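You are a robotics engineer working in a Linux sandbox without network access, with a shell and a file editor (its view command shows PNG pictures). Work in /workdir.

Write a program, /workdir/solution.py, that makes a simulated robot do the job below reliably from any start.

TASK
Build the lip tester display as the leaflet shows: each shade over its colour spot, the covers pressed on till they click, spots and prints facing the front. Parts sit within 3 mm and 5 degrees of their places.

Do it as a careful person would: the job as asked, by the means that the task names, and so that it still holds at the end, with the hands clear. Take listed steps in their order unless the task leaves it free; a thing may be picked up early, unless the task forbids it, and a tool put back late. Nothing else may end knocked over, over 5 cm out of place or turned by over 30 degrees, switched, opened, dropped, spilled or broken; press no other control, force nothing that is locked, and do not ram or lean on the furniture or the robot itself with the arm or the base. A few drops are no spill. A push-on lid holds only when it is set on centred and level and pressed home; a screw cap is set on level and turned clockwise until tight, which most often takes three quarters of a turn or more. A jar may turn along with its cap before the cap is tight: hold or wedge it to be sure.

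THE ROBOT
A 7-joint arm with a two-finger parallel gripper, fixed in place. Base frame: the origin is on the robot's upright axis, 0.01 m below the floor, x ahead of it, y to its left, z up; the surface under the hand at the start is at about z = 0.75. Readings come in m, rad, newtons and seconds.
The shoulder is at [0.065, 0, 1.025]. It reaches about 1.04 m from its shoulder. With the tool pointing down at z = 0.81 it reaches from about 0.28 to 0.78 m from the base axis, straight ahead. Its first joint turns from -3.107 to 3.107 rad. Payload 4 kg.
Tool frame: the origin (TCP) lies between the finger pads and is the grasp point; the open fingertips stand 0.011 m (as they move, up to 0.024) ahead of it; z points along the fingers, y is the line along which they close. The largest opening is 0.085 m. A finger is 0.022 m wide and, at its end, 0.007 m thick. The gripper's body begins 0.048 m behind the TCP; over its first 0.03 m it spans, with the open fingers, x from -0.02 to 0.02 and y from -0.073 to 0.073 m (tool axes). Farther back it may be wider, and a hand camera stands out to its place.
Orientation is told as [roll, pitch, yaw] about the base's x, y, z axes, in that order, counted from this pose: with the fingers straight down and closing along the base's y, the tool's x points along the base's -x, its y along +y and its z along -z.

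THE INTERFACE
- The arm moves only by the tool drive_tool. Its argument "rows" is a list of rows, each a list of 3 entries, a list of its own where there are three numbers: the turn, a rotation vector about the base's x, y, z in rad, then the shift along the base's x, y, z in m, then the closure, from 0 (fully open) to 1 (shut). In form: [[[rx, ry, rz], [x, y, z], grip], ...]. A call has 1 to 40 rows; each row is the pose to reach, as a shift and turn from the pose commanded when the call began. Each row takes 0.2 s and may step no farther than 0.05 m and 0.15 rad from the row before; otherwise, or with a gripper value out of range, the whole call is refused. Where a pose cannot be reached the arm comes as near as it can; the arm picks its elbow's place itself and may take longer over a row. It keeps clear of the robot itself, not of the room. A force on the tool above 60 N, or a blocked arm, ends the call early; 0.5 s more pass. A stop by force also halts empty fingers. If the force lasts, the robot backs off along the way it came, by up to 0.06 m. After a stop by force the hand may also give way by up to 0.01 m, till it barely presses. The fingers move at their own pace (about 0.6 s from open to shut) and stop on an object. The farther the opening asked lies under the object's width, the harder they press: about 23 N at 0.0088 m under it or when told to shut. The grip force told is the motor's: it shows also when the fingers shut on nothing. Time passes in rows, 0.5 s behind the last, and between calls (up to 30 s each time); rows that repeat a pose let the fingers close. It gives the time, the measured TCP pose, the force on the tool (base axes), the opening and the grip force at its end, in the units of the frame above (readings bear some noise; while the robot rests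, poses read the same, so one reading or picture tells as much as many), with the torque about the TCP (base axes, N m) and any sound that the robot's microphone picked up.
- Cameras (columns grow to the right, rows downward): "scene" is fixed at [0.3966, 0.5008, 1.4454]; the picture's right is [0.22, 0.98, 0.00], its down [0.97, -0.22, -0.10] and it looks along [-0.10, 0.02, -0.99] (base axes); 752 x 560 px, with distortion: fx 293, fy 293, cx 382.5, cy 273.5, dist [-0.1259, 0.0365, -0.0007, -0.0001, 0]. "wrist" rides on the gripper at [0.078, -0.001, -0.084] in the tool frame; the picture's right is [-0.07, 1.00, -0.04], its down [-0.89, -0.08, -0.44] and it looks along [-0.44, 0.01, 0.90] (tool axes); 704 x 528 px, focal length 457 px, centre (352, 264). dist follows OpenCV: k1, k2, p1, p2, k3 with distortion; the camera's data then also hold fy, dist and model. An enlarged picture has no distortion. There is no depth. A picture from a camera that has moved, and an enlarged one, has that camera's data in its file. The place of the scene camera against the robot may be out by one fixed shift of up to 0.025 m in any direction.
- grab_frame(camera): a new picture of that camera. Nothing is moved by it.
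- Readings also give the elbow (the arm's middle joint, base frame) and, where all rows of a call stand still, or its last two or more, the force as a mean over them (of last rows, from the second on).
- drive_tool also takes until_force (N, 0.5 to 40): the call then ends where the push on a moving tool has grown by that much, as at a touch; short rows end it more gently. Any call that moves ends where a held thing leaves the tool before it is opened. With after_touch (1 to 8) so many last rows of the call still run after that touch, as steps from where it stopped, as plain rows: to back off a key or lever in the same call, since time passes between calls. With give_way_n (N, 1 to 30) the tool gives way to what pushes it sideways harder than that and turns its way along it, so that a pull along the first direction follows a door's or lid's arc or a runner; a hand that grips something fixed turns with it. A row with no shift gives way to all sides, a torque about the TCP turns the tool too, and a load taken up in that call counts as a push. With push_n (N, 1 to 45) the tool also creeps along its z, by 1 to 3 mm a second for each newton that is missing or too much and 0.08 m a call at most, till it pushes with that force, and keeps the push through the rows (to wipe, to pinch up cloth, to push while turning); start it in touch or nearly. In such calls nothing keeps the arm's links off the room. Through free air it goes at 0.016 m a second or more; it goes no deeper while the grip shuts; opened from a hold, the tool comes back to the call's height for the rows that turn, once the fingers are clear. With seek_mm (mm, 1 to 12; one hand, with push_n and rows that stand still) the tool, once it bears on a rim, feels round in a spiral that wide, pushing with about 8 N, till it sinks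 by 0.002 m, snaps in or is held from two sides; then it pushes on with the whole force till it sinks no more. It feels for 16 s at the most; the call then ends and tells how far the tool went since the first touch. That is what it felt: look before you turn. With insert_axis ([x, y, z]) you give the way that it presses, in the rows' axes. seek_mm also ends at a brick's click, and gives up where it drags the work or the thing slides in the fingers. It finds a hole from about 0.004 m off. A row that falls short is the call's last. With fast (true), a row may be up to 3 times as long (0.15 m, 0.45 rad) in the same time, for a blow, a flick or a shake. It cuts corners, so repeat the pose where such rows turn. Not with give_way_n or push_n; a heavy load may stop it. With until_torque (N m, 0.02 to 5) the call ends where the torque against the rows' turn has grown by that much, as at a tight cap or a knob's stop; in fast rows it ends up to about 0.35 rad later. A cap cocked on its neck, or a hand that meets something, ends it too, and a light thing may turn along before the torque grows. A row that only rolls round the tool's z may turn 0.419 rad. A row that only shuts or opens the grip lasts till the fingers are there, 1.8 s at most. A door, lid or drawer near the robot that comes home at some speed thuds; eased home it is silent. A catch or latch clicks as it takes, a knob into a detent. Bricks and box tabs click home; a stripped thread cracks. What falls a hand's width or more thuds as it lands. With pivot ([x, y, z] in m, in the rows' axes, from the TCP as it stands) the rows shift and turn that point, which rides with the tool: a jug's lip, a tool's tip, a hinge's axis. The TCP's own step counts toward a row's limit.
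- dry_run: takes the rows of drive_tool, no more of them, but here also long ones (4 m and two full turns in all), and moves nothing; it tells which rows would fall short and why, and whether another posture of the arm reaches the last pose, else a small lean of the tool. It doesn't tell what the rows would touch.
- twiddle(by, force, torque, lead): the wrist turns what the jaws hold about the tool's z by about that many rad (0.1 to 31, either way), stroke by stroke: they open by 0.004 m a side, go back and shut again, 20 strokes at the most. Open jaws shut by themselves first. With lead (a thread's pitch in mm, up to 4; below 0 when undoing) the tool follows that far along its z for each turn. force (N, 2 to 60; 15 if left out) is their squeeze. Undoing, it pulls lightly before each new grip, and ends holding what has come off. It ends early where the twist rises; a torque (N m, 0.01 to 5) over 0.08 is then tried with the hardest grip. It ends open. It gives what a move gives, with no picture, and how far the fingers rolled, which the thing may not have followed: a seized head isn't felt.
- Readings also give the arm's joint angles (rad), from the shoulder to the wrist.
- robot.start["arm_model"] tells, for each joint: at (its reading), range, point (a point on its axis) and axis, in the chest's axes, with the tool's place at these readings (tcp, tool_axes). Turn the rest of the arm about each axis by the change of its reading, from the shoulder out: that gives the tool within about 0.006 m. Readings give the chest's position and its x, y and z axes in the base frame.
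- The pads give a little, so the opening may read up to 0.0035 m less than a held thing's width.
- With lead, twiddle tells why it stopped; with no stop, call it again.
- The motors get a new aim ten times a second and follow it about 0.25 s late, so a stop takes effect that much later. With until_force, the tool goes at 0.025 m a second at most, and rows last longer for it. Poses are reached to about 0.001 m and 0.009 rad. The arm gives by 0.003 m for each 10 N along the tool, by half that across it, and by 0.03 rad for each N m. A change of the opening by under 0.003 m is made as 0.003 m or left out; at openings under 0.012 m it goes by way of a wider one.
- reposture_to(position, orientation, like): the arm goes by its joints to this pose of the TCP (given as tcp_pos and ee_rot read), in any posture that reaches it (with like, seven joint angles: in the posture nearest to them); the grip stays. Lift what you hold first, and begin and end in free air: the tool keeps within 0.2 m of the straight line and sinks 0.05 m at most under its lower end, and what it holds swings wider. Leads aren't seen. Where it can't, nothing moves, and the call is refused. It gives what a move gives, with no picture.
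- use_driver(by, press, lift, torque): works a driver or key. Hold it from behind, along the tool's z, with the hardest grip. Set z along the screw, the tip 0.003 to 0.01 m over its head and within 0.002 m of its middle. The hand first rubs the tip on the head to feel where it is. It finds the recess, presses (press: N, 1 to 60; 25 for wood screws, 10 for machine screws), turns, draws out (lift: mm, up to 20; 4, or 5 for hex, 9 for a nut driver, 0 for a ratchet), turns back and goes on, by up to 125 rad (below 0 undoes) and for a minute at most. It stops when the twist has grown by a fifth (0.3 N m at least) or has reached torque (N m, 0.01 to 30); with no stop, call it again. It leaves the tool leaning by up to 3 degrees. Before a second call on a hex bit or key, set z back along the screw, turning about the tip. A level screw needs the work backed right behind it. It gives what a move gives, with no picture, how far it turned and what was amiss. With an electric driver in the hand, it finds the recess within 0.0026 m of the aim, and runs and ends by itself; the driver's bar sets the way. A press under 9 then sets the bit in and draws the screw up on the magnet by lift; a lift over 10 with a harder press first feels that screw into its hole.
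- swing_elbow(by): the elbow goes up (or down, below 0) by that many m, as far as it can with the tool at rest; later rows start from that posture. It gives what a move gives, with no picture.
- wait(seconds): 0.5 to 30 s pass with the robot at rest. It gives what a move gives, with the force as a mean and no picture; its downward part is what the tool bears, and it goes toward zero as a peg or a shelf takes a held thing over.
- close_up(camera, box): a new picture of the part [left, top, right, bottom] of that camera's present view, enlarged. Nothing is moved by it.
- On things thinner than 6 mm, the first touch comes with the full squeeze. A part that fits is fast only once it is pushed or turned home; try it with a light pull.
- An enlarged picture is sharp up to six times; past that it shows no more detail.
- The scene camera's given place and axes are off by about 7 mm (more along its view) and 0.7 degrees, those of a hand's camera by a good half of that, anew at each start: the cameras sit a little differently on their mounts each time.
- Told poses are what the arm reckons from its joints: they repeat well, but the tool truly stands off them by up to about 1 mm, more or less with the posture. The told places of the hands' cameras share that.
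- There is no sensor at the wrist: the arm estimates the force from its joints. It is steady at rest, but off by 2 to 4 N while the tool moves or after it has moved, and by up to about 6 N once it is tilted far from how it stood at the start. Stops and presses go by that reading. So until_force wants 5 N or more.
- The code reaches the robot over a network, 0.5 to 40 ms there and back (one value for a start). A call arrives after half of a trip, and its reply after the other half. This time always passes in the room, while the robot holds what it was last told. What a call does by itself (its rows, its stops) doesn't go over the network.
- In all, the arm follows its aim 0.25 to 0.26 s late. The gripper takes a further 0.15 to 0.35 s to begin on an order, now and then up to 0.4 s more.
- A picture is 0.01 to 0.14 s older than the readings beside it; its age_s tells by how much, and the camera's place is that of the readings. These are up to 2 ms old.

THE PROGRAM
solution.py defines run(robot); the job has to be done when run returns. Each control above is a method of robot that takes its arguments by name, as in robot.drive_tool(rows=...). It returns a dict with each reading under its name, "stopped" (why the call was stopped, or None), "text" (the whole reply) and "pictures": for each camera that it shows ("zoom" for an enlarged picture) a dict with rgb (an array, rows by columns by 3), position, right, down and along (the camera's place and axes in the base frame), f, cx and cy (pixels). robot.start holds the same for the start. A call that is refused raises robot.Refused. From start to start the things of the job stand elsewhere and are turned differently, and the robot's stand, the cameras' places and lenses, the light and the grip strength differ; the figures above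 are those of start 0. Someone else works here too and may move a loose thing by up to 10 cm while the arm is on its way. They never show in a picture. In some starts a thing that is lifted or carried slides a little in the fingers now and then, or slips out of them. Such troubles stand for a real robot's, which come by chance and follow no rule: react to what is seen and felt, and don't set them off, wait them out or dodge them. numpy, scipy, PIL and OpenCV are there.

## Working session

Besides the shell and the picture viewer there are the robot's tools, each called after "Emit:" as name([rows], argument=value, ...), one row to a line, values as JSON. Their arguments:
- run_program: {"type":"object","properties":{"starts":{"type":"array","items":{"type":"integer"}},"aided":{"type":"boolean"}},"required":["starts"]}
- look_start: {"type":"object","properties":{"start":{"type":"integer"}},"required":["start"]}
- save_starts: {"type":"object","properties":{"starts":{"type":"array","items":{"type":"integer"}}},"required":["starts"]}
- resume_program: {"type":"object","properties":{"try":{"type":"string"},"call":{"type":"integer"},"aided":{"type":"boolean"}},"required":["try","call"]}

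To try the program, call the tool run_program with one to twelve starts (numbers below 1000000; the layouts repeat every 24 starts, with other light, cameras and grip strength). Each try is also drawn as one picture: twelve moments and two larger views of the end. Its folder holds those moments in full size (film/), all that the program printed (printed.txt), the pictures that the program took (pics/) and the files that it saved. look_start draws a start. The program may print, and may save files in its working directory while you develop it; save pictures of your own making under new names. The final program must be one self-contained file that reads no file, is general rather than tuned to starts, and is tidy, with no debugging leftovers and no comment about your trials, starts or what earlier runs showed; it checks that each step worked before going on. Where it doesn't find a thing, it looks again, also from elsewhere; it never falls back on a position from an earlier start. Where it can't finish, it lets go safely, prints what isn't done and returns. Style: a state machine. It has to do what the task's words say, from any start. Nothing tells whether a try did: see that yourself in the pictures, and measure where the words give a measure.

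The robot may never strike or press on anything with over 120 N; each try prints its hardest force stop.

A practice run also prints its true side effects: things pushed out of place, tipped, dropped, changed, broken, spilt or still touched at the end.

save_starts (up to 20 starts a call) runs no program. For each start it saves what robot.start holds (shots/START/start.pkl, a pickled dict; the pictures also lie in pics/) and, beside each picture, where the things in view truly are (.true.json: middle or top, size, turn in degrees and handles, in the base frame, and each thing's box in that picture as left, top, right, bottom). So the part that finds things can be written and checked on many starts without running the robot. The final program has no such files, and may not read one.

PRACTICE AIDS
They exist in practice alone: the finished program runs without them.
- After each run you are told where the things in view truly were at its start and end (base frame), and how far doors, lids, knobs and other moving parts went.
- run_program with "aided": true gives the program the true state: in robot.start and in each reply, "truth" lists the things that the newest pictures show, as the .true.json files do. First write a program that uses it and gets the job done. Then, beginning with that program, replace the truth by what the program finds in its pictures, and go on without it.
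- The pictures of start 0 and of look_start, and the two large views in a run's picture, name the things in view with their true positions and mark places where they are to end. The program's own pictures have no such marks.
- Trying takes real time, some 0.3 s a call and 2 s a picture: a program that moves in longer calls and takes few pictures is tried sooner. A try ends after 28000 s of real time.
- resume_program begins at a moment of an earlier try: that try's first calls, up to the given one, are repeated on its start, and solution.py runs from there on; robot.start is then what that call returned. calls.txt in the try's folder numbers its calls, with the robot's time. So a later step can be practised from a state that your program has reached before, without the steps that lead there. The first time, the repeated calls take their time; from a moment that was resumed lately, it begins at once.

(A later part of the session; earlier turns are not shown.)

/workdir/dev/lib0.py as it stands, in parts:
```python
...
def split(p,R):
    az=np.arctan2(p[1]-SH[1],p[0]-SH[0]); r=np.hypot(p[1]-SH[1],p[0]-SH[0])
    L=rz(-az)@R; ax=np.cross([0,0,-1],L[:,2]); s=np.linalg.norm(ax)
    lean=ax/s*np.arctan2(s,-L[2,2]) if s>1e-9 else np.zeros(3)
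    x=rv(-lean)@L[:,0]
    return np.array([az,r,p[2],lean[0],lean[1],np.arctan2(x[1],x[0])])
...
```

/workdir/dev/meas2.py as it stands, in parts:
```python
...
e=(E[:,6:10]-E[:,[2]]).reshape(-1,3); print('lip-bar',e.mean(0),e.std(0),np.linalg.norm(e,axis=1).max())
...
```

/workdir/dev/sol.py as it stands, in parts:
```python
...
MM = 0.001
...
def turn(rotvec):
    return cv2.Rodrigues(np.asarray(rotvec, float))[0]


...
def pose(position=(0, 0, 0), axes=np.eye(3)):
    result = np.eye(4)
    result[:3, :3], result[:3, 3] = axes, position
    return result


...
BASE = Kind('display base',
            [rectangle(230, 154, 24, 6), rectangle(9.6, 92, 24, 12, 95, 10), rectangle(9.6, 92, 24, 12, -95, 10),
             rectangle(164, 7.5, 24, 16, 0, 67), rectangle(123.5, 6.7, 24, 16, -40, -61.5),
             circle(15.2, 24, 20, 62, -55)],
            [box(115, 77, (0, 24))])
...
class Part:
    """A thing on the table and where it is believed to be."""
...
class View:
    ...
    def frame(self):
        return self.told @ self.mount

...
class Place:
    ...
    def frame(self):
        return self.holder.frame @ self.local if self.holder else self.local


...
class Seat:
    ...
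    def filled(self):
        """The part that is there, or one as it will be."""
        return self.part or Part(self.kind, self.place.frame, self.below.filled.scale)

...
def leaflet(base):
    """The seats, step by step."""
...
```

View /tmp/p.png

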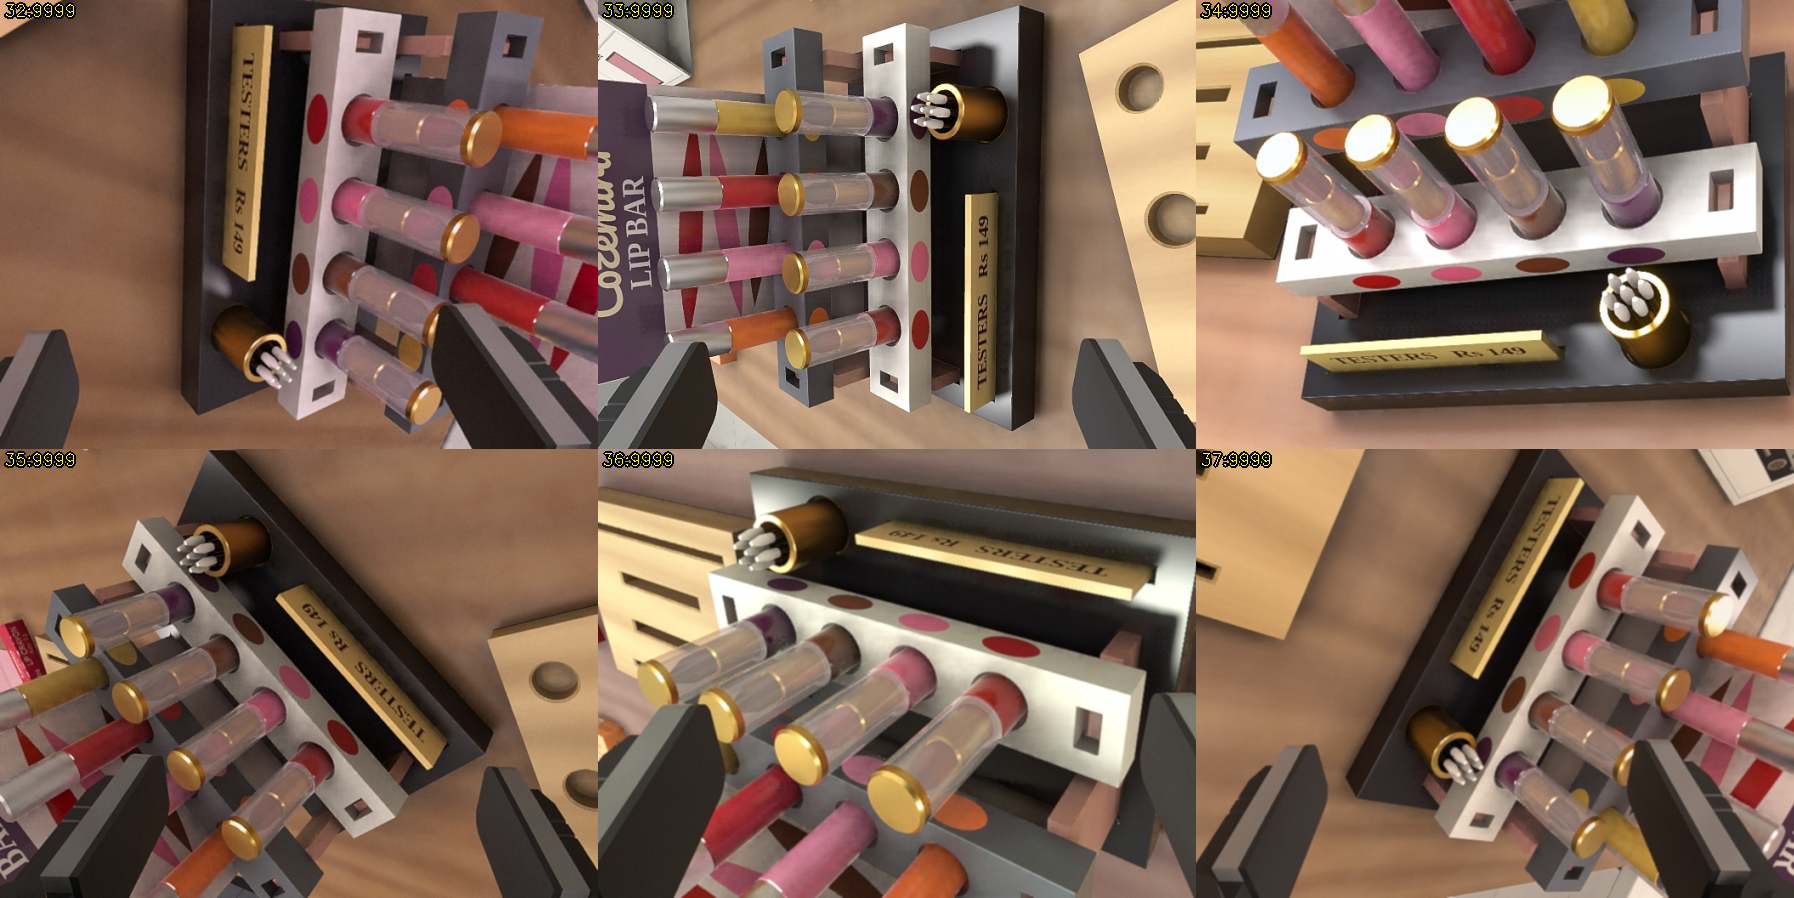

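```bash
cd /workdir/dev && cat meas2.py; cat > /tmp/m3.py <<'E'
import sys
from sol import *
rows=[]
for l in open('ends.txt'):
    if not l.strip(): continue
    v=np.array(l.split(),float); name,b,P=int(v[0]),v[1:5],v[5:].reshape(-1,3)*MM
    def errs(k):
        base=Part(BASE,pose(b[:3]*MM-Z*.012*k,turn(Z*np.radians(b[3]))),k); s=leaflet(base)
        C=np.array([x.filled.centre for x in s[0]+s[1]+s[2]+s[8]+s[7]+s[3]+s[4]+s[6]])
        Q=P.copy()
        if np.linalg.norm(C[0]-P[0])>.05: Q[[0,1]]=Q[[1,0]]
        return (Q-C)@base.frame[:3,:3]*1e3
    k=min(np.arange(.9,1.1,.001),key=lambda k:(errs(k)**2).sum()); e=errs(k); rows.append(e)
    print(name,'panels',e[0,:2].round(1),e[1,:2].round(1),'bar',e[2,:2].round(1),'lip-bar',(e[6:10].mean(0)-e[2])[:2].round(1),'lip',e[6:10].mean(0)[:2].round(1),'max %.1f'%np.linalg.norm(e[6:10],axis=1).max(), 'gbar',e[3,:2].round(1),'cup',e[14,:2].round(1),'strip',e[5,:2].round(1))
R=np.array(rows); print('mean\n',R.mean(0).round(2).T,'\nstd\n',R.std(0).round(2).T)
E
PYTHONPATH=$PYTHONPATH:. python3 /tmp/m3.py
```

```text
from sol import *
np.set_printoptions(precision=1,suppress=True,linewidth=200)
E=[]
for l in open('ends.txt'):
    v=np.array(l.split(),float); name,b,P=int(v[0]),v[1:5],v[5:].reshape(-1,3)*MM
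    def errs(k):
        base=Part(BASE,pose(b[:3]*MM-Z*.012*k,turn(Z*np.radians(b[3]))),k); s=leaflet(base)
        C=np.array([x.filled.centre for x in s[0]+s[1]+s[2]+s[8]+s[7]+s[3]+s[4]+s[6]]); Q=P.copy()
        if np.linalg.norm(C[0]-P[0])>.05: Q[[0,1]]=Q[[1,0]]
        return (Q-C)@base.frame[:3,:3]*1e3
    k=min(np.arange(.9,1.1,.001),key=lambda k:(errs(k)**2).sum()); E.append(errs(k))
E=np.array(E)
for n,i in dict(panel=[0,1],wbar=[2],gbar=[3],header=[4],strip=[5],lip=[6,7,8,9],gloss=[10,11,12,13],cup=[14]).items():
    e=E[:,i].reshape(-1,3); print(n,'mean',e.mean(0),'sd',e.std(0),'min',e.min(0),'max',e.max(0))
e=(E[:,6:10]-E[:,[2]]).reshape(-1,3); print('lip-bar',e.mean(0),e.std(0),np.linalg.norm(e,axis=1).max())
print('header',E[:,4,:2].T); print('wbar',E[:,2,:2].T); print('lipmean',E[:,6:10,:2].mean(1).T); print('glossmean',E[:,10:14,:2].mean(1).T); print('panelmean',E[:,:2,:2].mean(1).T)
300 panels [0.8 0.3] [ 0.4 -0.9] bar [1.5 0.4] lip-bar [ 0.1 -0.2] lip [1.6 0.2] max 1.9 gbar [ 0.5 -0.3] cup [-0.1 -0.2] strip [-0.6  1.1]
301 panels [0.4 1. ] [ 0.9 -0.6] bar [0.8 0.5] lip-bar [0.7 0.4] lip [1.5 0.9] max 2.3 gbar [1.6 0. ] cup [ 0.3 -0.5] strip [1.1 1. ]
302 panels [-0.8  1.3] [ 0.1 -0.9] bar [-1.6  1.3] lip-bar [ 0.2 -0.2] lip [-1.4  1.2] max 2.2 gbar [-0.1 -0.4] cup [-0.4 -0.1] strip [-1.   0.5]
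303 panels [ 0.  -0.1] [ 0.  -0.2] bar [-0.8 -0.7] lip-bar [ 0.7 -0. ] lip [-0.1 -0.8] max 1.0 gbar [ 0.6 -1. ] cup [0.1 0.6] strip [0.4 0.6]
304 panels [ 0.8 -0.6] [-0.1 -0.3] bar [ 1.6 -0.6] lip-bar [-0.1  0.3] lip [ 1.6 -0.3] max 2.1 gbar [ 0.4 -0.3] cup [1.1 1.2] strip [ 0.4 -0.2]
305 panels [-0.7  0.1] [-0.2 -0.3] bar [-0.8 -0.7] lip-bar [-0.4  0. ] lip [-1.2 -0.7] max 1.8 gbar [-0.5 -0.4] cup [0.3 0. ] strip [0.3 0.6]
306 panels [-1.5  1.4] [-0.3  0.4] bar [-0.6  2.4] lip-bar [-0.3 -0.2] lip [-1.   2.2] max 3.0 gbar [-0.5  1.6] cup [0.2 0.9] strip [-0.6  1.6]
307 panels [-0.3 -0.3] [ 0.4 -0.9] bar [-0.2 -1.2] lip-bar [0.1 0.2] lip [-0.1 -1. ] max 1.5 gbar [-0.4 -0.8] cup [-1.  -0.2] strip [-1.3  0.2]
308 panels [-0.9  0.8] [-0.5 -0.3] bar [-1.2 -0.1] lip-bar [0.5 0.3] lip [-0.7  0.2] max 1.5 gbar [-0.6 -0.4] cup [-0.6  0.4] strip [0.3 0.3]
309 panels [-0.1 -0.4] [0.2 1. ] bar [1.1 1.3] lip-bar [0.8 0.6] lip [2.  1.9] max 3.3 gbar [0.7 0.4] cup [0.3 0.6] strip [0.7 0.1]
310 panels [0.8 0.9] [0.1 1.2] bar [-0.3  1.6] lip-bar [0.1 0.9] lip [-0.2  2.5] max 3.0 gbar [0.1 1. ] cup [0.4 1.3] strip [-0.6  1.7]
311 panels [-0.2 -0.1] [-0.3 -1. ] bar [ 0.8 -0.1] lip-bar [ 0.1 -0.5] lip [ 0.9 -0.6] max 1.4 gbar [ 0.4 -1. ] cup [-0.9  0. ] strip [-0.9  1. ]
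312 panels [ 0.9 -0.1] [ 0.2 -1.6] bar [ 0.5 -0.9] lip-bar [0.3 0.1] lip [ 0.8 -0.8] max 2.0 gbar [ 0.7 -0.8] cup [-0.9 -0.7] strip [0.2 0.9]
313 panels [-0.3 -1.9] [-0.2  0.1] bar [-1.1 -0.4] lip-bar [-0.4  0.2] lip [-1.6 -0.1] max 2.0 gbar [-0.8 -0.3] cup [-0.4 -0.4] strip [0.9 0.4]
314 panels [-0.5 -0.8] [ 0.2 -0.3] bar [-0.7 -0.6] lip-bar [-0.4  0.7] lip [-1.1  0. ] max 1.9 gbar [-0.  -0.4] cup [-1.1  0.2] strip [ 0.8 -0.1]
315 panels [-0.5 -1. ] [0. 0.] bar [-0.5 -0.3] lip-bar [-0.6 -0.1] lip [-1.1 -0.4] max 1.4 gbar [-1.2 -1.2] cup [-0.1  0.6] strip [0.2 0.3]
316 panels [0.6 0.8] [ 0.4 -0.5] bar [-0.9  1.2] lip-bar [0.6 0.5] lip [-0.3  1.7] max 1.9 gbar [1.  0.5] cup [-0.8 -0. ] strip [-0.3  1.4]
317 panels [-0.6 -0.3] [-1.2  0.1] bar [-1.7  0.4] lip-bar [-0.2 -0.2] lip [-1.8  0.2] max 2.4 gbar [-0.9  0.7] cup [-0.8  0.5] strip [-0.5  0.7]
318 panels [ 0.2 -0.4] [-0.9 -0.8] bar [-1.3  0.2] lip-bar [ 0.2 -0.3] lip [-1.  -0.1] max 1.8 gbar [-0.4  0.2] cup [-1.7 -0.5] strip [-0.6  0.9]
319 panels [-0.2 -0.6] [-1.   0.9] bar [-0.1  0.5] lip-bar [-0.2 -0.2] lip [-0.2  0.3] max 1.0 gbar [-0.9  0.8] cup [-1.2  0.3] strip [ 0.6 -0. ]
321 panels [0.3 0.7] [0.3 0.7] bar [1.3 2. ] lip-bar [-0.  0.] lip [1.3 2. ] max 2.8 gbar [0.4 0.9] cup [-0.5  0.5] strip [-0.7  0.7]
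322 panels [0.6 0.6] [ 0.9 -0.9] bar [1.1 1.1] lip-bar [ 0.5 -0.2] lip [1.6 0.9] max 2.6 gbar [1.  0.2] cup [ 1.  -0.3] strip [0.1 0.9]
323 panels [-0.5 -0.2] [-0.3  0.3] bar [-0.2  1.2] lip-bar [-0.8  0.3] lip [-1.1  1.5] max 2.1 gbar [-0.9  1.3] cup [-0.3  0. ] strip [0.5 0.7]
324 panels [0.7 0.3] [-0.8 -0.2] bar [0.3 1.1] lip-bar [ 0.1 -0.2] lip [0.3 0.8] max 1.8 gbar [0.2 0.7] cup [ 0.  -0.2] strip [0.3 1.3]
325 panels [ 0.5 -0.4] [ 1.2 -2. ] bar [ 1. -1.] lip-bar [ 0.5 -0.1] lip [ 1.5 -1.1] max 2.3 gbar [ 1.7 -1.3] cup [-0.3 -1.3] strip [0.4 0.1]
326 panels [-0.7  1.3] [-0.8 -0.3] bar [-1.6  1.3] lip-bar [0. 0.] lip [-1.6  1.3] max 2.5 gbar [-0.9  0.2] cup [-0.5 -0. ] strip [-0.2 -0.1]
327 panels [ 0.1 -0.8] [-0.4  0.5] bar [0.5 1.3] lip-bar [ 0.2 -0.8] lip [0.7 0.5] max 1.4 gbar [-0.9 -0. ] cup [ 0.9 -0.2] strip [0.6 1. ]
328 panels [1.4 0.2] [0.5 0.5] bar [0.6 1.4] lip-bar [ 0.9 -0. ] lip [1.5 1.3] max 2.5 gbar [0.1 1.1] cup [0.5 0.4] strip [ 0.4 -0.2]
329 panels [-0.5  0. ] [-0.4 -0.3] bar [-0.8 -0.7] lip-bar [-0.3  0.4] lip [-1.2 -0.3] max 1.5 gbar [-1.1  0.3] cup [-0.6 -0.5] strip [0.4 0.7]
330 panels [-1.2  1.4] [-0.9 -0.6] bar [-1.2  0.5] lip-bar [0.1 0.5] lip [-1.1  1. ] max 1.9 gbar [-0.8  0.6] cup [-0.6 -0.9] strip [-2.1  0.1]
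331 panels [-0.1 -0.4] [ 0.2 -0.9] bar [ 1.1 -0.7] lip-bar [-0.9 -0.7] lip [ 0.2 -1.4] max 1.6 gbar [-0.4 -0.9] cup [-0.2 -0.5] strip [-0.3 -0.1]
332 panels [-0.5 -0.6] [-0.6 -0.3] bar [-0.4 -0.6] lip-bar [-0.3  0.5] lip [-0.7 -0.2] max 1.5 gbar [-1.5  0.1] cup [-0.4 -0.9] strip [-0.3 -0.5]
333 panels [0.8 0.2] [0.9 1.5] bar [1.1 1.3] lip-bar [0.5 1. ] lip [1.7 2.3] max 3.3 gbar [0.7 0.4] cup [1.  1.2] strip [-0.1 -0.4]
334 panels [0.9 0.9] [0.  1.2] bar [0.5 1. ] lip-bar [-0.1  0.7] lip [0.4 1.7] max 2.5 gbar [0.7 1.7] cup [-0.4  0.5] strip [0.2 1.1]
335 panels [0.9 0.1] [-0.4 -1. ] bar [ 1.  -1.1] lip-bar [-0.3  0.4] lip [ 0.6 -0.7] max 1.4 gbar [ 1.3 -0.8] cup [0.1 0.2] strip [0.2 1.2]
336 panels [0.1 0.4] [ 0.1 -1.6] bar [0.2 0.5] lip-bar [0.3 0.1] lip [0.5 0.6] max 1.3 gbar [-0.2 -0.3] cup [-0.5  0.3] strip [-0.6  1.5]
337 panels [-1.  -1.5] [-0.8 -0.8] bar [-1.6 -1.2] lip-bar [ 0.4 -0.2] lip [-1.2 -1.5] max 2.4 gbar [-1.3 -1.2] cup [ 0.4 -0.9] strip [ 0.4 -0.4]
mean
 [[-0.01 -0.08 -0.08 -0.06 -0.04 -0.03 -0.04 -0.04  0.06  0.04  0.07  0.05
   0.1  -0.17 -0.2 ]
 [ 0.06 -0.25  0.31  0.02 -0.49  0.56  0.44  0.37  0.47  0.38  0.08  0.2
   0.02 -0.07  0.03]
 [ 0.53  0.53 -0.03  0.08  0.02  0.02 -0.   -0.   -0.   -0.    0.14  0.14
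   0.14  0.14  0.12]] 
std
 [[0.7  0.57 1.   0.83 0.57 0.65 1.15 1.14 1.28 1.27 1.05 1.1  1.17 1.14
  0.65]
 [0.78 0.82 0.99 0.79 0.86 0.58 1.16 1.14 1.16 1.18 0.9  0.82 0.87 0.87
  0.61]
 [0.32 0.32 0.31 0.36 0.35 0.41 0.33 0.33 0.33 0.33 0.2  0.2  0.2  0.2
  0.35]]
```

```bash
cd /workdir && cat src/80_job.py
```

```text
# ---------------------------------------------------------------- the job

TRIES = 12
LEEWAY = 0.041
SAG = 0.009


class Seat:
    """A place of the display: what belongs there, on which other seat's part, where, and how deep it goes in."""

    def __init__(self, kind, below, foot, depth=0, spot=None):
        self.kind, self.below, self.foot, self.depth, self.spot = kind, below, foot, depth, spot
        self.part = None

    @property
    def filled(self):
        """The part that is there, or one as it will be."""
        return self.part or Part(self.kind, self.place.frame, self.below.filled.scale)

    @property
    def place(self):
        holder = self.below.filled
        return Place(holder, holder.seat(*self.foot), self.depth * MM * holder.scale)

    def holds(self, part):
        """Whether a part is at this seat."""
        distance, angle = apart(part.frame, self.place.frame)
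        return distance < 0.004 and (between(part.axis, Z) if part.kind.tubes else angle) < 0.07

    def barred_by(self, part):
        return any(solid.distance(self.filled.skin()).min() < 0 for solid in part.solids())


def leaflet(base):
    """The seats, step by step."""
    ground = Seat(BASE, None, None)
    ground.part = base
    left, right, cup, strip, header = (Seat(kind, ground, foot) for kind, foot in BASE_SLOTS)
    low, high = Seat(LIPSTICK_BAR, ground, (0, -15, 44), 12), Seat(GLOSS_BAR, ground, (0, 31.5, 84), 12)
    lipsticks, glosses = ([Seat(kind, bar, (x, 0, 5), spot=spot) for spot, x in enumerate(POCKETS)]
                          for kind, bar in ((LIPSTICK, low), (GLOSS, high)))
    covers = [Seat(COVER, lipstick, (0, 0, 28), 22) for lipstick in lipsticks]
    return [[left, right], [low], [high], lipsticks, glosses, covers, [cup], [strip], [header]]


class Job:
    """The state machine. Each state is a method that returns the next one."""

    def __init__(self, robot):
        self.arm = Arm(robot)
        self.scout = Scout(self.arm)
        self.scene = self.seat = self.part = self.place = self.origin = self.transfer = self.stroke = self.hover = None
        self.steps, self.tries, self.homes = [], Counter(), {}
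        self.parking, self.jostled, self.misses, self.shortfall = False, False, 0, 0.0

    @property
    def seats(self):
        return list(itertools.chain(*self.steps))

    def run(self):
        state = self.survey
        while state:
            try:
                state = state()
            except (Trouble, self.arm.robot.Refused) as trouble:
                state = self.after(trouble, state)
        missing = Counter(seat.kind.name for seat in self.seats if not seat.part)
        if self.steps and not missing:
            print('The display is built.')
        else:
            print('Not done:', ', '.join(f'{count} x {name}' for name, count in missing.items()) or 'the whole display')

    def after(self, trouble, state):
        """The state that follows a trouble."""
        print(f'{state.__name__}: {trouble}')
        self.tries[self.seat] += 5 if isinstance(trouble, Bump) else 1
        self.misses += isinstance(trouble, Bump)
        if state == self.finish:
            return None
        if self.tries[self.seat] > (TRIES if self.steps else 2):
            return self.finish
        return self.recover if self.steps else self.survey

    # ---- finding out what to do

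    def survey(self):
        """Finds everything on the table."""
        scout = self.scout
        self.arm.unwind()
        scout.scene = None
        scout.views = overview = scout.survey(6 * self.tries[None])
        outlook = scout.sweep(0.58, 0.6, 0.5, np.arange(85, -15, -19))
        scout.find_base()
        scout.find_leaflets(outlook)
        scout.find_large()
        scene = self.scene = scout.scene
        tray = scene.all(TRAY)[0]
        scout.views += scout.look_over(tray.centre, 0.15, (0.0, 0.5, 0.5))
        for kind in (GLOSS, CUP, LIPSTICK, COVER):
            area = (tray.centre - 0.25, tray.centre + 0.25) if kind in (GLOSS, COVER) else WORK_AREA
            scout.find(kind, scout.views, *area)
        scout.study_new()
        scout.find_cartons(scout.views)
        scout.views, scout.at_first = overview, [copy(part) for part in scene.parts]
        self.steps = leaflet(scene.base)
        return self.choose

    def choose(self):
        """Picks the next seat of the leaflet and sees to it that its parts are found and known."""
        scene, self.part = self.scene, None
        if self.jostled:
            return self.resight
        for seat in self.seats:
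            seat.part = seat.part if seat.part in scene.parts else None
        step = next((step for step in self.steps if not all(seat.part for seat in step)), [])
        seats = sorted((seat for seat in step if not seat.part),
                       key=lambda seat: -np.linalg.norm(seat.place.frame[:3, 3] - SHOULDER))
        self.seat = seats[0] if seats else None
        self.tries[self.seat] += 1
        if self.tries[self.seat] > TRIES:
            return self.finish
        if not seats:
            return self.tidy
        loose = [part for part in scene.all(self.seat.kind) if part not in [seat.part for seat in step]]
        if len(loose) < len(seats):
            return self.search
        self.part = next((part for part in loose if not part.known and not part.roll), None)
        if self.part:
            return self.examine
        return self.plan(step, seats, loose)

    def plan(self, step, seats, loose):
        """Plans the next move toward filling one of the seats with one of the loose parts, and gives its state."""
        scene, kind = self.scene, self.seat.kind
        if kind is STRIP and self.plan_rack_pull():
            return self.slide
        if kind is LIPSTICK and len(seats) == len(step) and self.plan_base_pull(np.inf):
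            return self.slide
        pairs = self.matches(seats, loose)
        for seat, part in pairs:
            if seat.holds(part):
                self.seat, self.part, part.holder = seat, part, seat.below.part
                return self.press if part.kind is COVER else self.check
        pairs = [(seat, part) for seat, part in pairs if not any(seat.barred_by(p) for p in loose if p is not part)]
        if self.plan_direct(seats, pairs) or self.plan_regrip(pairs) or self.plan_swap(step, loose[0]):
            self.part = self.transfer.part
            return self.approach
        if kind in (CUP, STRIP, HEADER) and self.plan_base_pull(5):
            return self.slide
        low = [part for part in loose if not part.upright or part.kind in BARS]
        self.stroke = first_of(plan_drag(part, scene) for part in low)
        if self.stroke:
            return self.drag
        print(f'choose: no grip brings a {kind.name} to its place')
        return self.search

    def examine(self):
        """Looks again at the parts whose shade or front is in doubt."""
        for part in [part for part in self.scene.all(self.seat.kind) if not part.known]:
            self.part = part
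            if not self.scout.inspect(part):
                raise Trouble(f'the {part.kind.name} is not where it was')
            self.scout.study(part)
        return self.choose

    def matches(self, seats, loose):
        """The pairs of a seat and a part that may go there: a shade goes over its spot."""
        if self.seat.spot is None:
            return list(itertools.product(seats, loose))
        bar = self.seat.below.part
        if bar.colour is None:
            self.scout.study(bar)
        if bar.colour is None:
            raise Trouble('the spots cannot be seen')
        order, clearness = pair_shades([bar.colour[seat.spot] for seat in seats], [part.colour for part in loose])
        if clearness < 0.35 and self.tries[self.seat] < 4:
            for part in loose:
                part.known = False
            raise Trouble('the shades are hard to tell')
        return [(seat, loose[index]) for seat, index in zip(seats, order)]

    def transfer_of(self, part, start, goal):
        plan = plan_transfer(part.at(start), goal, self.scene.obstacles([part]), self.scene.floor)
        return plan and plan._replace(part=part)

    def plan_direct(self, seats, pairs):
        for seat in seats:
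            plans = [self.transfer_of(part, part.frame, seat.place.frame) for other, part in pairs if other is seat]
            if any(plans):
                self.seat, self.place, self.parking = seat, seat.place, False
                self.transfer = min(filter(None, plans), key=lambda plan: plan.cost)
                return True
        return False

    def plan_regrip(self, pairs):
        """Plans to put a part down, once or twice, so that it can then be taken with a grip that suits its seat."""
        for seat, part in pairs:
            stops = self.scene.stops(part) + self.scene.stands(part)
            firsts = {stop: self.transfer_of(part, part.frame, stop.frame) for stop in stops}
            lasts = {stop: any(firsts.values()) and self.transfer_of(part, stop.frame, seat.place.frame)
                     for stop in stops}
            costs = {(a, b): firsts[a].cost + lasts[b].cost + HOPELESS * (a is not b)
                     for a, b in itertools.product(stops, stops) if firsts[a] and lasts[b]}
            for a, b in sorted(costs, key=costs.get):
                if a is b or self.transfer_of(part, a.frame, b.frame):
                    self.transfer, self.place, self.parking = firsts[a], a, True
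                    return True
        return False

    def plan_swap(self, step, part):
        """Plans to move a seated panel on to the free seat, if the loose one can then get to the seat it leaves."""
        scene = self.scene
        pairs = [(self.seat, seat.part) for seat in step if seat.part and part.kind is PANEL
                 and plan_transfer(part, seat.place.frame, scene.obstacles([part, seat.part]), scene.floor)]
        return self.plan_direct([self.seat], pairs)

    # ---- making room

    def strayed(self, holder, motion=np.eye(4)):
        """Whether a holder, after this motion, is too far from where it belongs."""
        distance, angle = apart(motion @ holder.frame, self.homes.get(holder, holder.frame))
        return distance > LEEWAY or angle > 0.4

    def plan_nearer(self, holder, handles, demands, steps, penalty):
        """Plans a slide of a holder toward the arm, if that makes the demands easier to meet."""
        def drawback(motion):
            return reach_drawback(demands, motion) + (penalty if self.strayed(holder, motion) else 0)

        sides = [np.sign(handle.frame[:2, 1] @ (handle.centre - SHOULDER)[:2]) for handle in handles]
        self.stroke = first_of(plan_slide(holder, handle, side, drawback, steps, self.scene)
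                               for handle, side in zip(handles, sides))
        return self.stroke

    def plan_rack_pull(self):
        """Plans a slide that brings the cards in the rack well within reach."""
        scene, rack = self.scene, self.scene.rack
        demands = [pick_demand(part, seat.place.frame, scene.obstacles(scene.group(rack)))
                   for seat in self.seats for part in scene.group(rack) if part.kind is seat.kind]
        handles = [part for part in scene.group(rack) if part.kind is STRIP and part.upright]
        return self.plan_nearer(rack, handles, demands, 28, 2.5)

    def plan_base_pull(self, penalty):
        """Plans a slide of the base, if one of its last seats would be out of reach."""
        scene, last = self.scene, [seat for seat in self.seats if seat.kind in (CUP, STRIP, HEADER) and not seat.part]
        built = [scene.base] + [seat.filled for seat in self.seats if seat not in last]
        demands = [seat_demand(seat.filled, [solid for part in built for solid in part.solids()]) for seat in last]
        return (reach_drawback(demands, pose(0.012 * level(heading(scene.base.centre)))) >= HOPELESS
                and self.plan_nearer(scene.base, [scene.base, *scene.all(LIPSTICK_BAR)], demands, 4, penalty))

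    def slide(self):
        """Slides a holder a short way with the sides of the open fingers, and looks where it got to."""
        arm, holder, frames = self.arm, self.stroke.holder, self.stroke.frames[:9]
        arm.opening = SLIDE_GAP
        self.scout.travel(shifted(frames[0], Z * HOVER))
        if self.scout.glance(holder, 0.4, 0.003) is not None:
            self.homes.setdefault(holder, holder.frame)
            self.hover, give = arm.frame, unit((frames[-1] - frames[0])[:3, 3]) * 0.006
            arm.line_to(frames[0], 0.005, until_force=8)
            if apart(arm.frame, frames[0])[0] < 0.005:
                arm.line_to(shifted(frames[-1], give), 0.004, until_force=25)
                arm.shift(-give, 0.004)
                reached = min(frames, key=lambda frame: apart(frame, arm.frame))
                self.scene.move(holder, reached @ inverse(frames[0]) @ holder.frame)
            self.rise()
        self.scout.follow(holder, self.scout.look_over(holder.centre, 0.14, (0.3, 0.5)))
        return self.choose

    def drag(self):
        """Draws or pushes a part away from its neighbours with the shut fingertips."""
        arm, (self.part, start, on_top, shift, travel) = self.arm, self.stroke
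        arm.opening = 0
        self.scout.travel(shifted(start, Z * 0.035))
        if self.scout.glance(self.part, 0.4) is not None:
            self.hover = arm.frame
            arm.line_to(shifted(start, -Z * 0.006 * on_top), 0.002, until_force=6)
            if apart(arm.frame, start)[0] < 0.004:
                if on_top:
                    pressed = shifted(arm.frame, -Z * 0.0025)
                    arm.drive([shifted(pressed, shift * max(share, 0)) for share in np.linspace(-0.2, 1, 17)])
                else:
                    arm.shift(shift, 0.003, until_force=8)
                    arm.shift(-0.003 * unit(shift), 0.002)
                self.scene.move(self.part, shifted(self.part.frame, travel))
            self.rise()
        return self.review

    def tidy(self):
        """Pushes the rack back if it was pulled far, and looks the finished display over."""
        scene, rack = self.scene, self.scene.rack
        if self.strayed(rack):
            def drawback(motion):
                return np.linalg.norm(np.divide(apart(motion @ rack.frame, self.homes[rack]), (0.01, 0.1)))

            side = np.sign(rack.frame[:3, 1] @ (rack.frame - self.homes[rack])[:3, 3])
            self.stroke = plan_slide(rack, rack, side, drawback, 28, scene)
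            if self.stroke:
                return self.slide
            print('tidy: the rack cannot be pushed back')
        self.resight()
        return self.finish if all(seat.part in scene.parts for seat in self.seats) else self.choose

    # ---- bringing a part to its place

    def approach(self):
        """Hovers over the part and makes sure of its place."""
        _, part, grip, pick, _ = self.transfer
        self.arm.opening = opening_at(pick, grip.width, self.scene.obstacles([part]))
        self.scout.travel(shifted(pick, Z * HOVER))
        seen = self.scout.glance(part, 0.5)
        if seen is None:
            raise Trouble(f'the {part.kind.name} is not where it was')
        if part.kind is STRIP:
            seen = self.scout.mid_slot(seen)
        self.transfer = self.transfer._replace(pick=seen @ inverse(part.frame) @ pick)
        part.frame = seen
        return self.pick

    def pick(self):
        _, part, grip, pick, _ = self.transfer
        arm, opening, self.hover = self.arm, self.arm.opening, shifted(pick, Z * HOVER)
        arm.line_to(self.hover, 0.005)
        arm.line_to(pick, 0.005, until_force=8)
        if apart(arm.frame, pick)[0] > 0.003:
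            raise Trouble(f'the fingers met something on their way to the {part.kind.name}')
        if self.tries[self.seat] < 4 and self.scout.glance(part, 0.45 if part.kind in CARDS else 0.65) is None:
            raise Trouble(f'the {part.kind.name} is not between the fingers')
        arm.open_to(0)
        if not -0.004 < arm.gap - grip.width < 0.0025 or arm.gap < 0.001:
            arm.open_to(opening)
            raise Trouble(f'the fingers did not close on the {part.kind.name}')
        self.origin, self.misses = self.scene.lift(part), 0
        for seat in self.seats:
            seat.part = None if seat.part is part else seat.part
        self.scout.held, self.scout.held_gap, part.frame = part, arm.gap, arm.frame @ inverse(grip.frame)
        if not part.upright:
            self.scout.moving(arm.shift, way_out(part, grip, self.scene.obstacles([part])) + Z * 0.004, 0.003)
        self.rise()
        wary = self.origin.holder and self.tries[self.seat] < 8
        return self.put_back if wary and self.scout.glance(self.origin.holder, 0.35, 0.004) is None else self.carry

    def put_back(self):
        """Sets a part down again that has wedged and brought its holder up with it."""
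        print(f'pick: the {self.origin.holder.kind.name} has moved with the {self.part.kind.name}')
        self.place, self.parking, self.hover = self.origin, True, self.arm.frame
        self.scout.moving(self.arm.line_to, self.transfer.pick, 0.003, until_force=20)
        return self.release

    def carry(self):
        """Takes the part over its place."""
        part, grip = self.transfer.part, self.transfer.grip
        cost, release = plan_release(part, grip, self.place.frame, self.scene.obstacles([part]), least=-0.0005)
        if not np.isfinite(cost):
            self.misses += 1
            raise Trouble(f'the {part.kind.name} cannot be set down as it is held')
        self.transfer = self.transfer._replace(release=inverse(self.place.frame) @ release)
        self.scout.travel(shifted(release @ grip.frame, Z * HOVER))
        return self.align

    def align(self):
        """Looks at the place once more, and at a tube that was turned up, which a slide would have put askew."""
        part, holder, target = self.part, self.place.holder, self.place.frame @ self.transfer.release
        turned_up = part.kind.tubes and self.origin.frame[2, 2] < 0.9
        wary = not self.misses and self.tries[self.seat] < 4
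        seen = holder and self.scout.glance(holder, 0.42, 0.003, sure=0.64)
        if seen is not None:
            target = seen @ inverse(holder.frame) @ target
        elif holder and wary:
            self.misses += 1
            raise Trouble(f'the {holder.kind.name} is not seen where it was')
        if turned_up and wary and firmness(part, self.scout.snap()) < 0.4:
            self.misses += 1
            raise Trouble(f'the {part.kind.name} has slid in the fingers')
        self.transfer = self.transfer._replace(release=target)
        return self.insert

    def insert(self):
        """Lowers the part till it bears. If that is early, it is on the rim or has sagged: it feels for the opening."""
        part, target, arm, move = self.transfer.part, self.transfer.release, self.arm, self.scout.moving
        home = target @ inverse(part.frame) @ arm.frame
        leaning, self.hover = between(target[:3, 2], self.place.frame[:3, 2]) > 0.05, shifted(home, Z * HOVER)
        depth = 0.005 if leaning else self.place.depth
        arm.sounds.clear()
        move(arm.line_to, shifted(self.hover, -Z * 0.005), 0.005)
        if move(arm.line_to, shifted(home, Z * (depth + 0.004)), 0.005, until_force=8):
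            move(arm.line_to, shifted(home, -Z * (0 if leaning else 0.009)), 0.002, until_force=10 if depth else 6)
        if depth and (arm.frame - home)[2, 3] > 0.003:
            move(arm.shift, Z * ((home - arm.frame)[2, 3] - (0 if leaning else 0.009)), 0.002, until_force=14)
        if depth and max(depth - 0.004, 0.003) < (arm.frame - home)[2, 3] < depth + SAG:
            self.jostled = True
            move(arm.seek)
        self.shortfall = (arm.frame - home)[2, 3]
        if part.kind is HEADER:
            inside = self.shortfall < 0.005 or self.dab(home)
        else:
            inside = self.shortfall < max(depth - 0.004, SAG)
        if not inside and not (self.parking and self.misses and self.shortfall < HOVER):
            raise Trouble(f'the {part.kind.name} does not go into its place')
        return self.release

    def dab(self, home):
        """Dabs a card that hangs low or askew in the fingers down along its slot. True if it has sunk in."""
        arm, move, depth = self.arm, self.scout.moving, self.place.depth
        lift, heights = Z * min(self.shortfall + depth + 0.003, HOVER), {}

        def height_at(offset):
            spot = shifted(home, self.place.frame[:3, 0] * offset)
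            move(arm.shift, lift + Z * (spot - arm.frame)[2, 3], 0.005)
            move(arm.line_to, shifted(spot, lift), 0.004)
            move(arm.line_to, shifted(spot, -Z * 0.009), 0.003, until_force=8)
            return (arm.frame - home)[2, 3]

        for offset in sorted(np.arange(-10, 11) * 0.003, key=abs):
            heights[offset] = height_at(offset)
            deepest = min(heights, key=lambda other: heights[other] + 0.2 * abs(other - offset))
            sunk = max(depth, *heights.values()) - 0.6 * depth
            if heights[deepest] < sunk and deepest != offset:
                heights[deepest] = height_at(deepest)
            if heights[deepest] < sunk:
                return True
        return False

    def release(self):
        """Lets go. The tall header first comes to rest between the barely open fingers."""
        part, arm, width = self.part, self.arm, self.transfer.grip.width
        self.scout.held, part.frame, part.holder = None, self.place.frame, self.place.holder
        if part.kind is HEADER:
            arm.open_to(width + 0.0037)
            arm.rest(6)
            arm.shift(Z * 0.035, 0.002)
        else:
            arm.open_to(min(width + 0.009, opening_at(arm.frame, width, self.scene.obstacles([part]))))
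        self.rise()
        return self.review if self.parking else {COVER: self.press, HEADER: self.straighten}.get(part.kind, self.check)

    def straighten(self):
        """If the header has come to lean in its slot, it is pinched upright and let go once more."""
        header, arm, home = self.part, self.arm, self.transfer.release @ self.transfer.grip.frame
        arm.rest(3)
        seen = self.scout.glance(header, 0.6)
        self.tries[header] += 1
        if seen is None or self.tries[header] > TRIES:
            return self.check
        overhang = abs((header.at(seen).point(0, 0, 200) - header.point(0, 0, 200)) @ seen[:3, 1])
        if between(seen[:3, 2], Z) < 0.021 and overhang < 0.002 + 0.0005 * self.tries[header]:
            return self.check
        arm.opening, self.hover = 0.032, arm.frame
        arm.line_to(shifted(home, Z * HOVER), 0.005)
        arm.line_to(shifted(home, Z * 0.003), 0.005, until_force=8)
        arm.open_to(0)
        return self.release

    def press(self):
        """Presses a cover home with the shut fingertips, unless it has clicked already."""
        cover, arm = self.part, self.arm
        if 'snap' in arm.sounds:
            return self.check
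        top = plan_press(cover, self.scene.obstacles([cover, cover.holder]))
        if top is None:
            raise Trouble('the fingertips cannot get onto the cover')
        arm.opening = 0
        self.scout.travel(shifted(top, Z * 0.035))
        if self.scout.glance(cover, 0.45) is None and not self.scout.inspect(cover):
            raise Trouble('the cover is not on its lipstick')
        self.scout.travel(shifted(top, Z * 0.02))
        self.hover, rest = shifted(top, Z * 0.04), arm.force[2]
        arm.line_to(shifted(top, -Z * 0.006), 0.003, until_force=8)
        pushed = 0.0
        while ('snap' not in arm.sounds and arm.force[2] - rest < 45 and pushed < 0.04
               and (arm.frame - top)[2, 3] > -0.004):
            arm.shift(-Z * 0.004, 0.0021)
            pushed += 0.004
        home = 'snap' in arm.sounds or abs((arm.frame - top)[2, 3] + 0.001) < 0.0015 and self.tries[self.seat] > 2
        arm.shift(Z * pushed, 0.008)
        self.rise()
        if not home:
            raise Trouble('the cover did not click')
        return self.check

    def check(self):
        """Looks whether the part sits in its place, from more sides if there is any doubt."""
        part, scout = self.part, self.scout
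        plain = self.shortfall < 0.003 and scout.refit(part, [scout.snap()]).match > 0.7
        if not plain and not (scout.inspect(part) and self.seat.holds(part)):
            part.frame = self.seat.place.frame
            raise Trouble(f'the {part.kind.name} does not sit in its place')
        if part.kind in BARS and part.colour is None:
            scout.study(part)
        self.seat.part = part if self.seat.holds(part) else None
        self.arm.sounds.clear()
        return self.choose

    def rise(self):
        """Goes straight back up from among the things."""
        hover, self.hover = self.hover, None
        if hover is not None:
            self.scout.moving(self.arm.shift, Z * (hover - self.arm.frame)[2, 3], 0.009)

    # ---- after a trouble

    def recover(self):
        """Gets the hand clear. What it holds is tried again, and then put down for a new grip."""
        scout = self.scout
        self.rise()
        if not scout.held:
            return self.review
        self.misses, self.jostled = self.misses + 1, True
        if self.misses > 1:
            places = [self.origin] + self.scene.stops(scout.held)
            self.place, self.parking = places[(self.misses // 2 - 1) % len(places)], True
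        return self.carry

    def review(self):
        """Looks again round the part that was last handled."""
        scout, scene, part = self.scout, self.scene, self.part
        self.arm.opening = OPEN
        if part:
            views = scout.look_over(part.centre, 0.17, (0.0, 0.5, 0.5))
            scout.review(views)
            if part in scene.parts and not (scout.inspect(part) and (part.holder or part.match > 0.7)):
                scene.miss(part)
            for kind in STOCK:
                scout.find(kind, views, part.centre - 0.3, part.centre + 0.3)
            scout.study_new()
        return self.choose

    def resight(self):
        """Looks from above and from the front whether the display has moved or lost a part."""
        scout, base = self.scout, self.scene.base
        self.arm.opening, self.jostled = OPEN, False
        front = np.array([base.point(x, y, z) for x in range(-90, 91, 30) for y, z in ((-66, 40), (-36, 53), (9, 93))])
        scout.review(scout.look_over(base.centre, 0.16, (0.2, 0.5))
                     + scout.look_round(front, (0.85,), facing=-base.frame[:3, 1]))
        return self.choose

    def search(self):
        """Looks over the whole table for what is missing."""
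        self.arm.opening, tries = OPEN, self.tries[self.seat]
        self.tries[self.seat] += 2
        views = self.scout.survey(3 * (1 + tries % 4))
        self.scout.review(views)
        for seat in self.seats:
            if seat.kind is self.seat.kind and not any(seat.barred_by(part) for part in self.scene.all(seat.kind)):
                part = seat.filled
                part.holder = seat.below.part
                self.scout.confirm(part, 0.65)
        for kind in STOCK:
            self.scout.find(kind, views, *WORK_AREA, sure=max(0.72 - 0.015 * tries, 0.64))
        self.scout.find_cartons(views)
        self.scout.study_new()
        return self.choose

    def finish(self):
        """Sets down what is still held where it was taken, and lifts the hand clear."""
        self.rise()
        if self.scout.held:
            pick, width = self.transfer.pick, self.transfer.grip.width
            with suppress(Trouble):
                self.scout.travel(shifted(pick, Z * HOVER))
            self.hover = self.arm.frame
            self.arm.shift(Z * (self.scene.floor - self.arm.frame[2, 3]), 0.004, until_force=6)
            self.arm.open_to(width + 0.009)
            self.scout.held = None
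            self.rise()
        self.scout.travel(frames_of(np.array([[0.7, 0.45, 0.4, 0, 0, 0]]))[0])


def run(robot):
    Job(robot).run()
```

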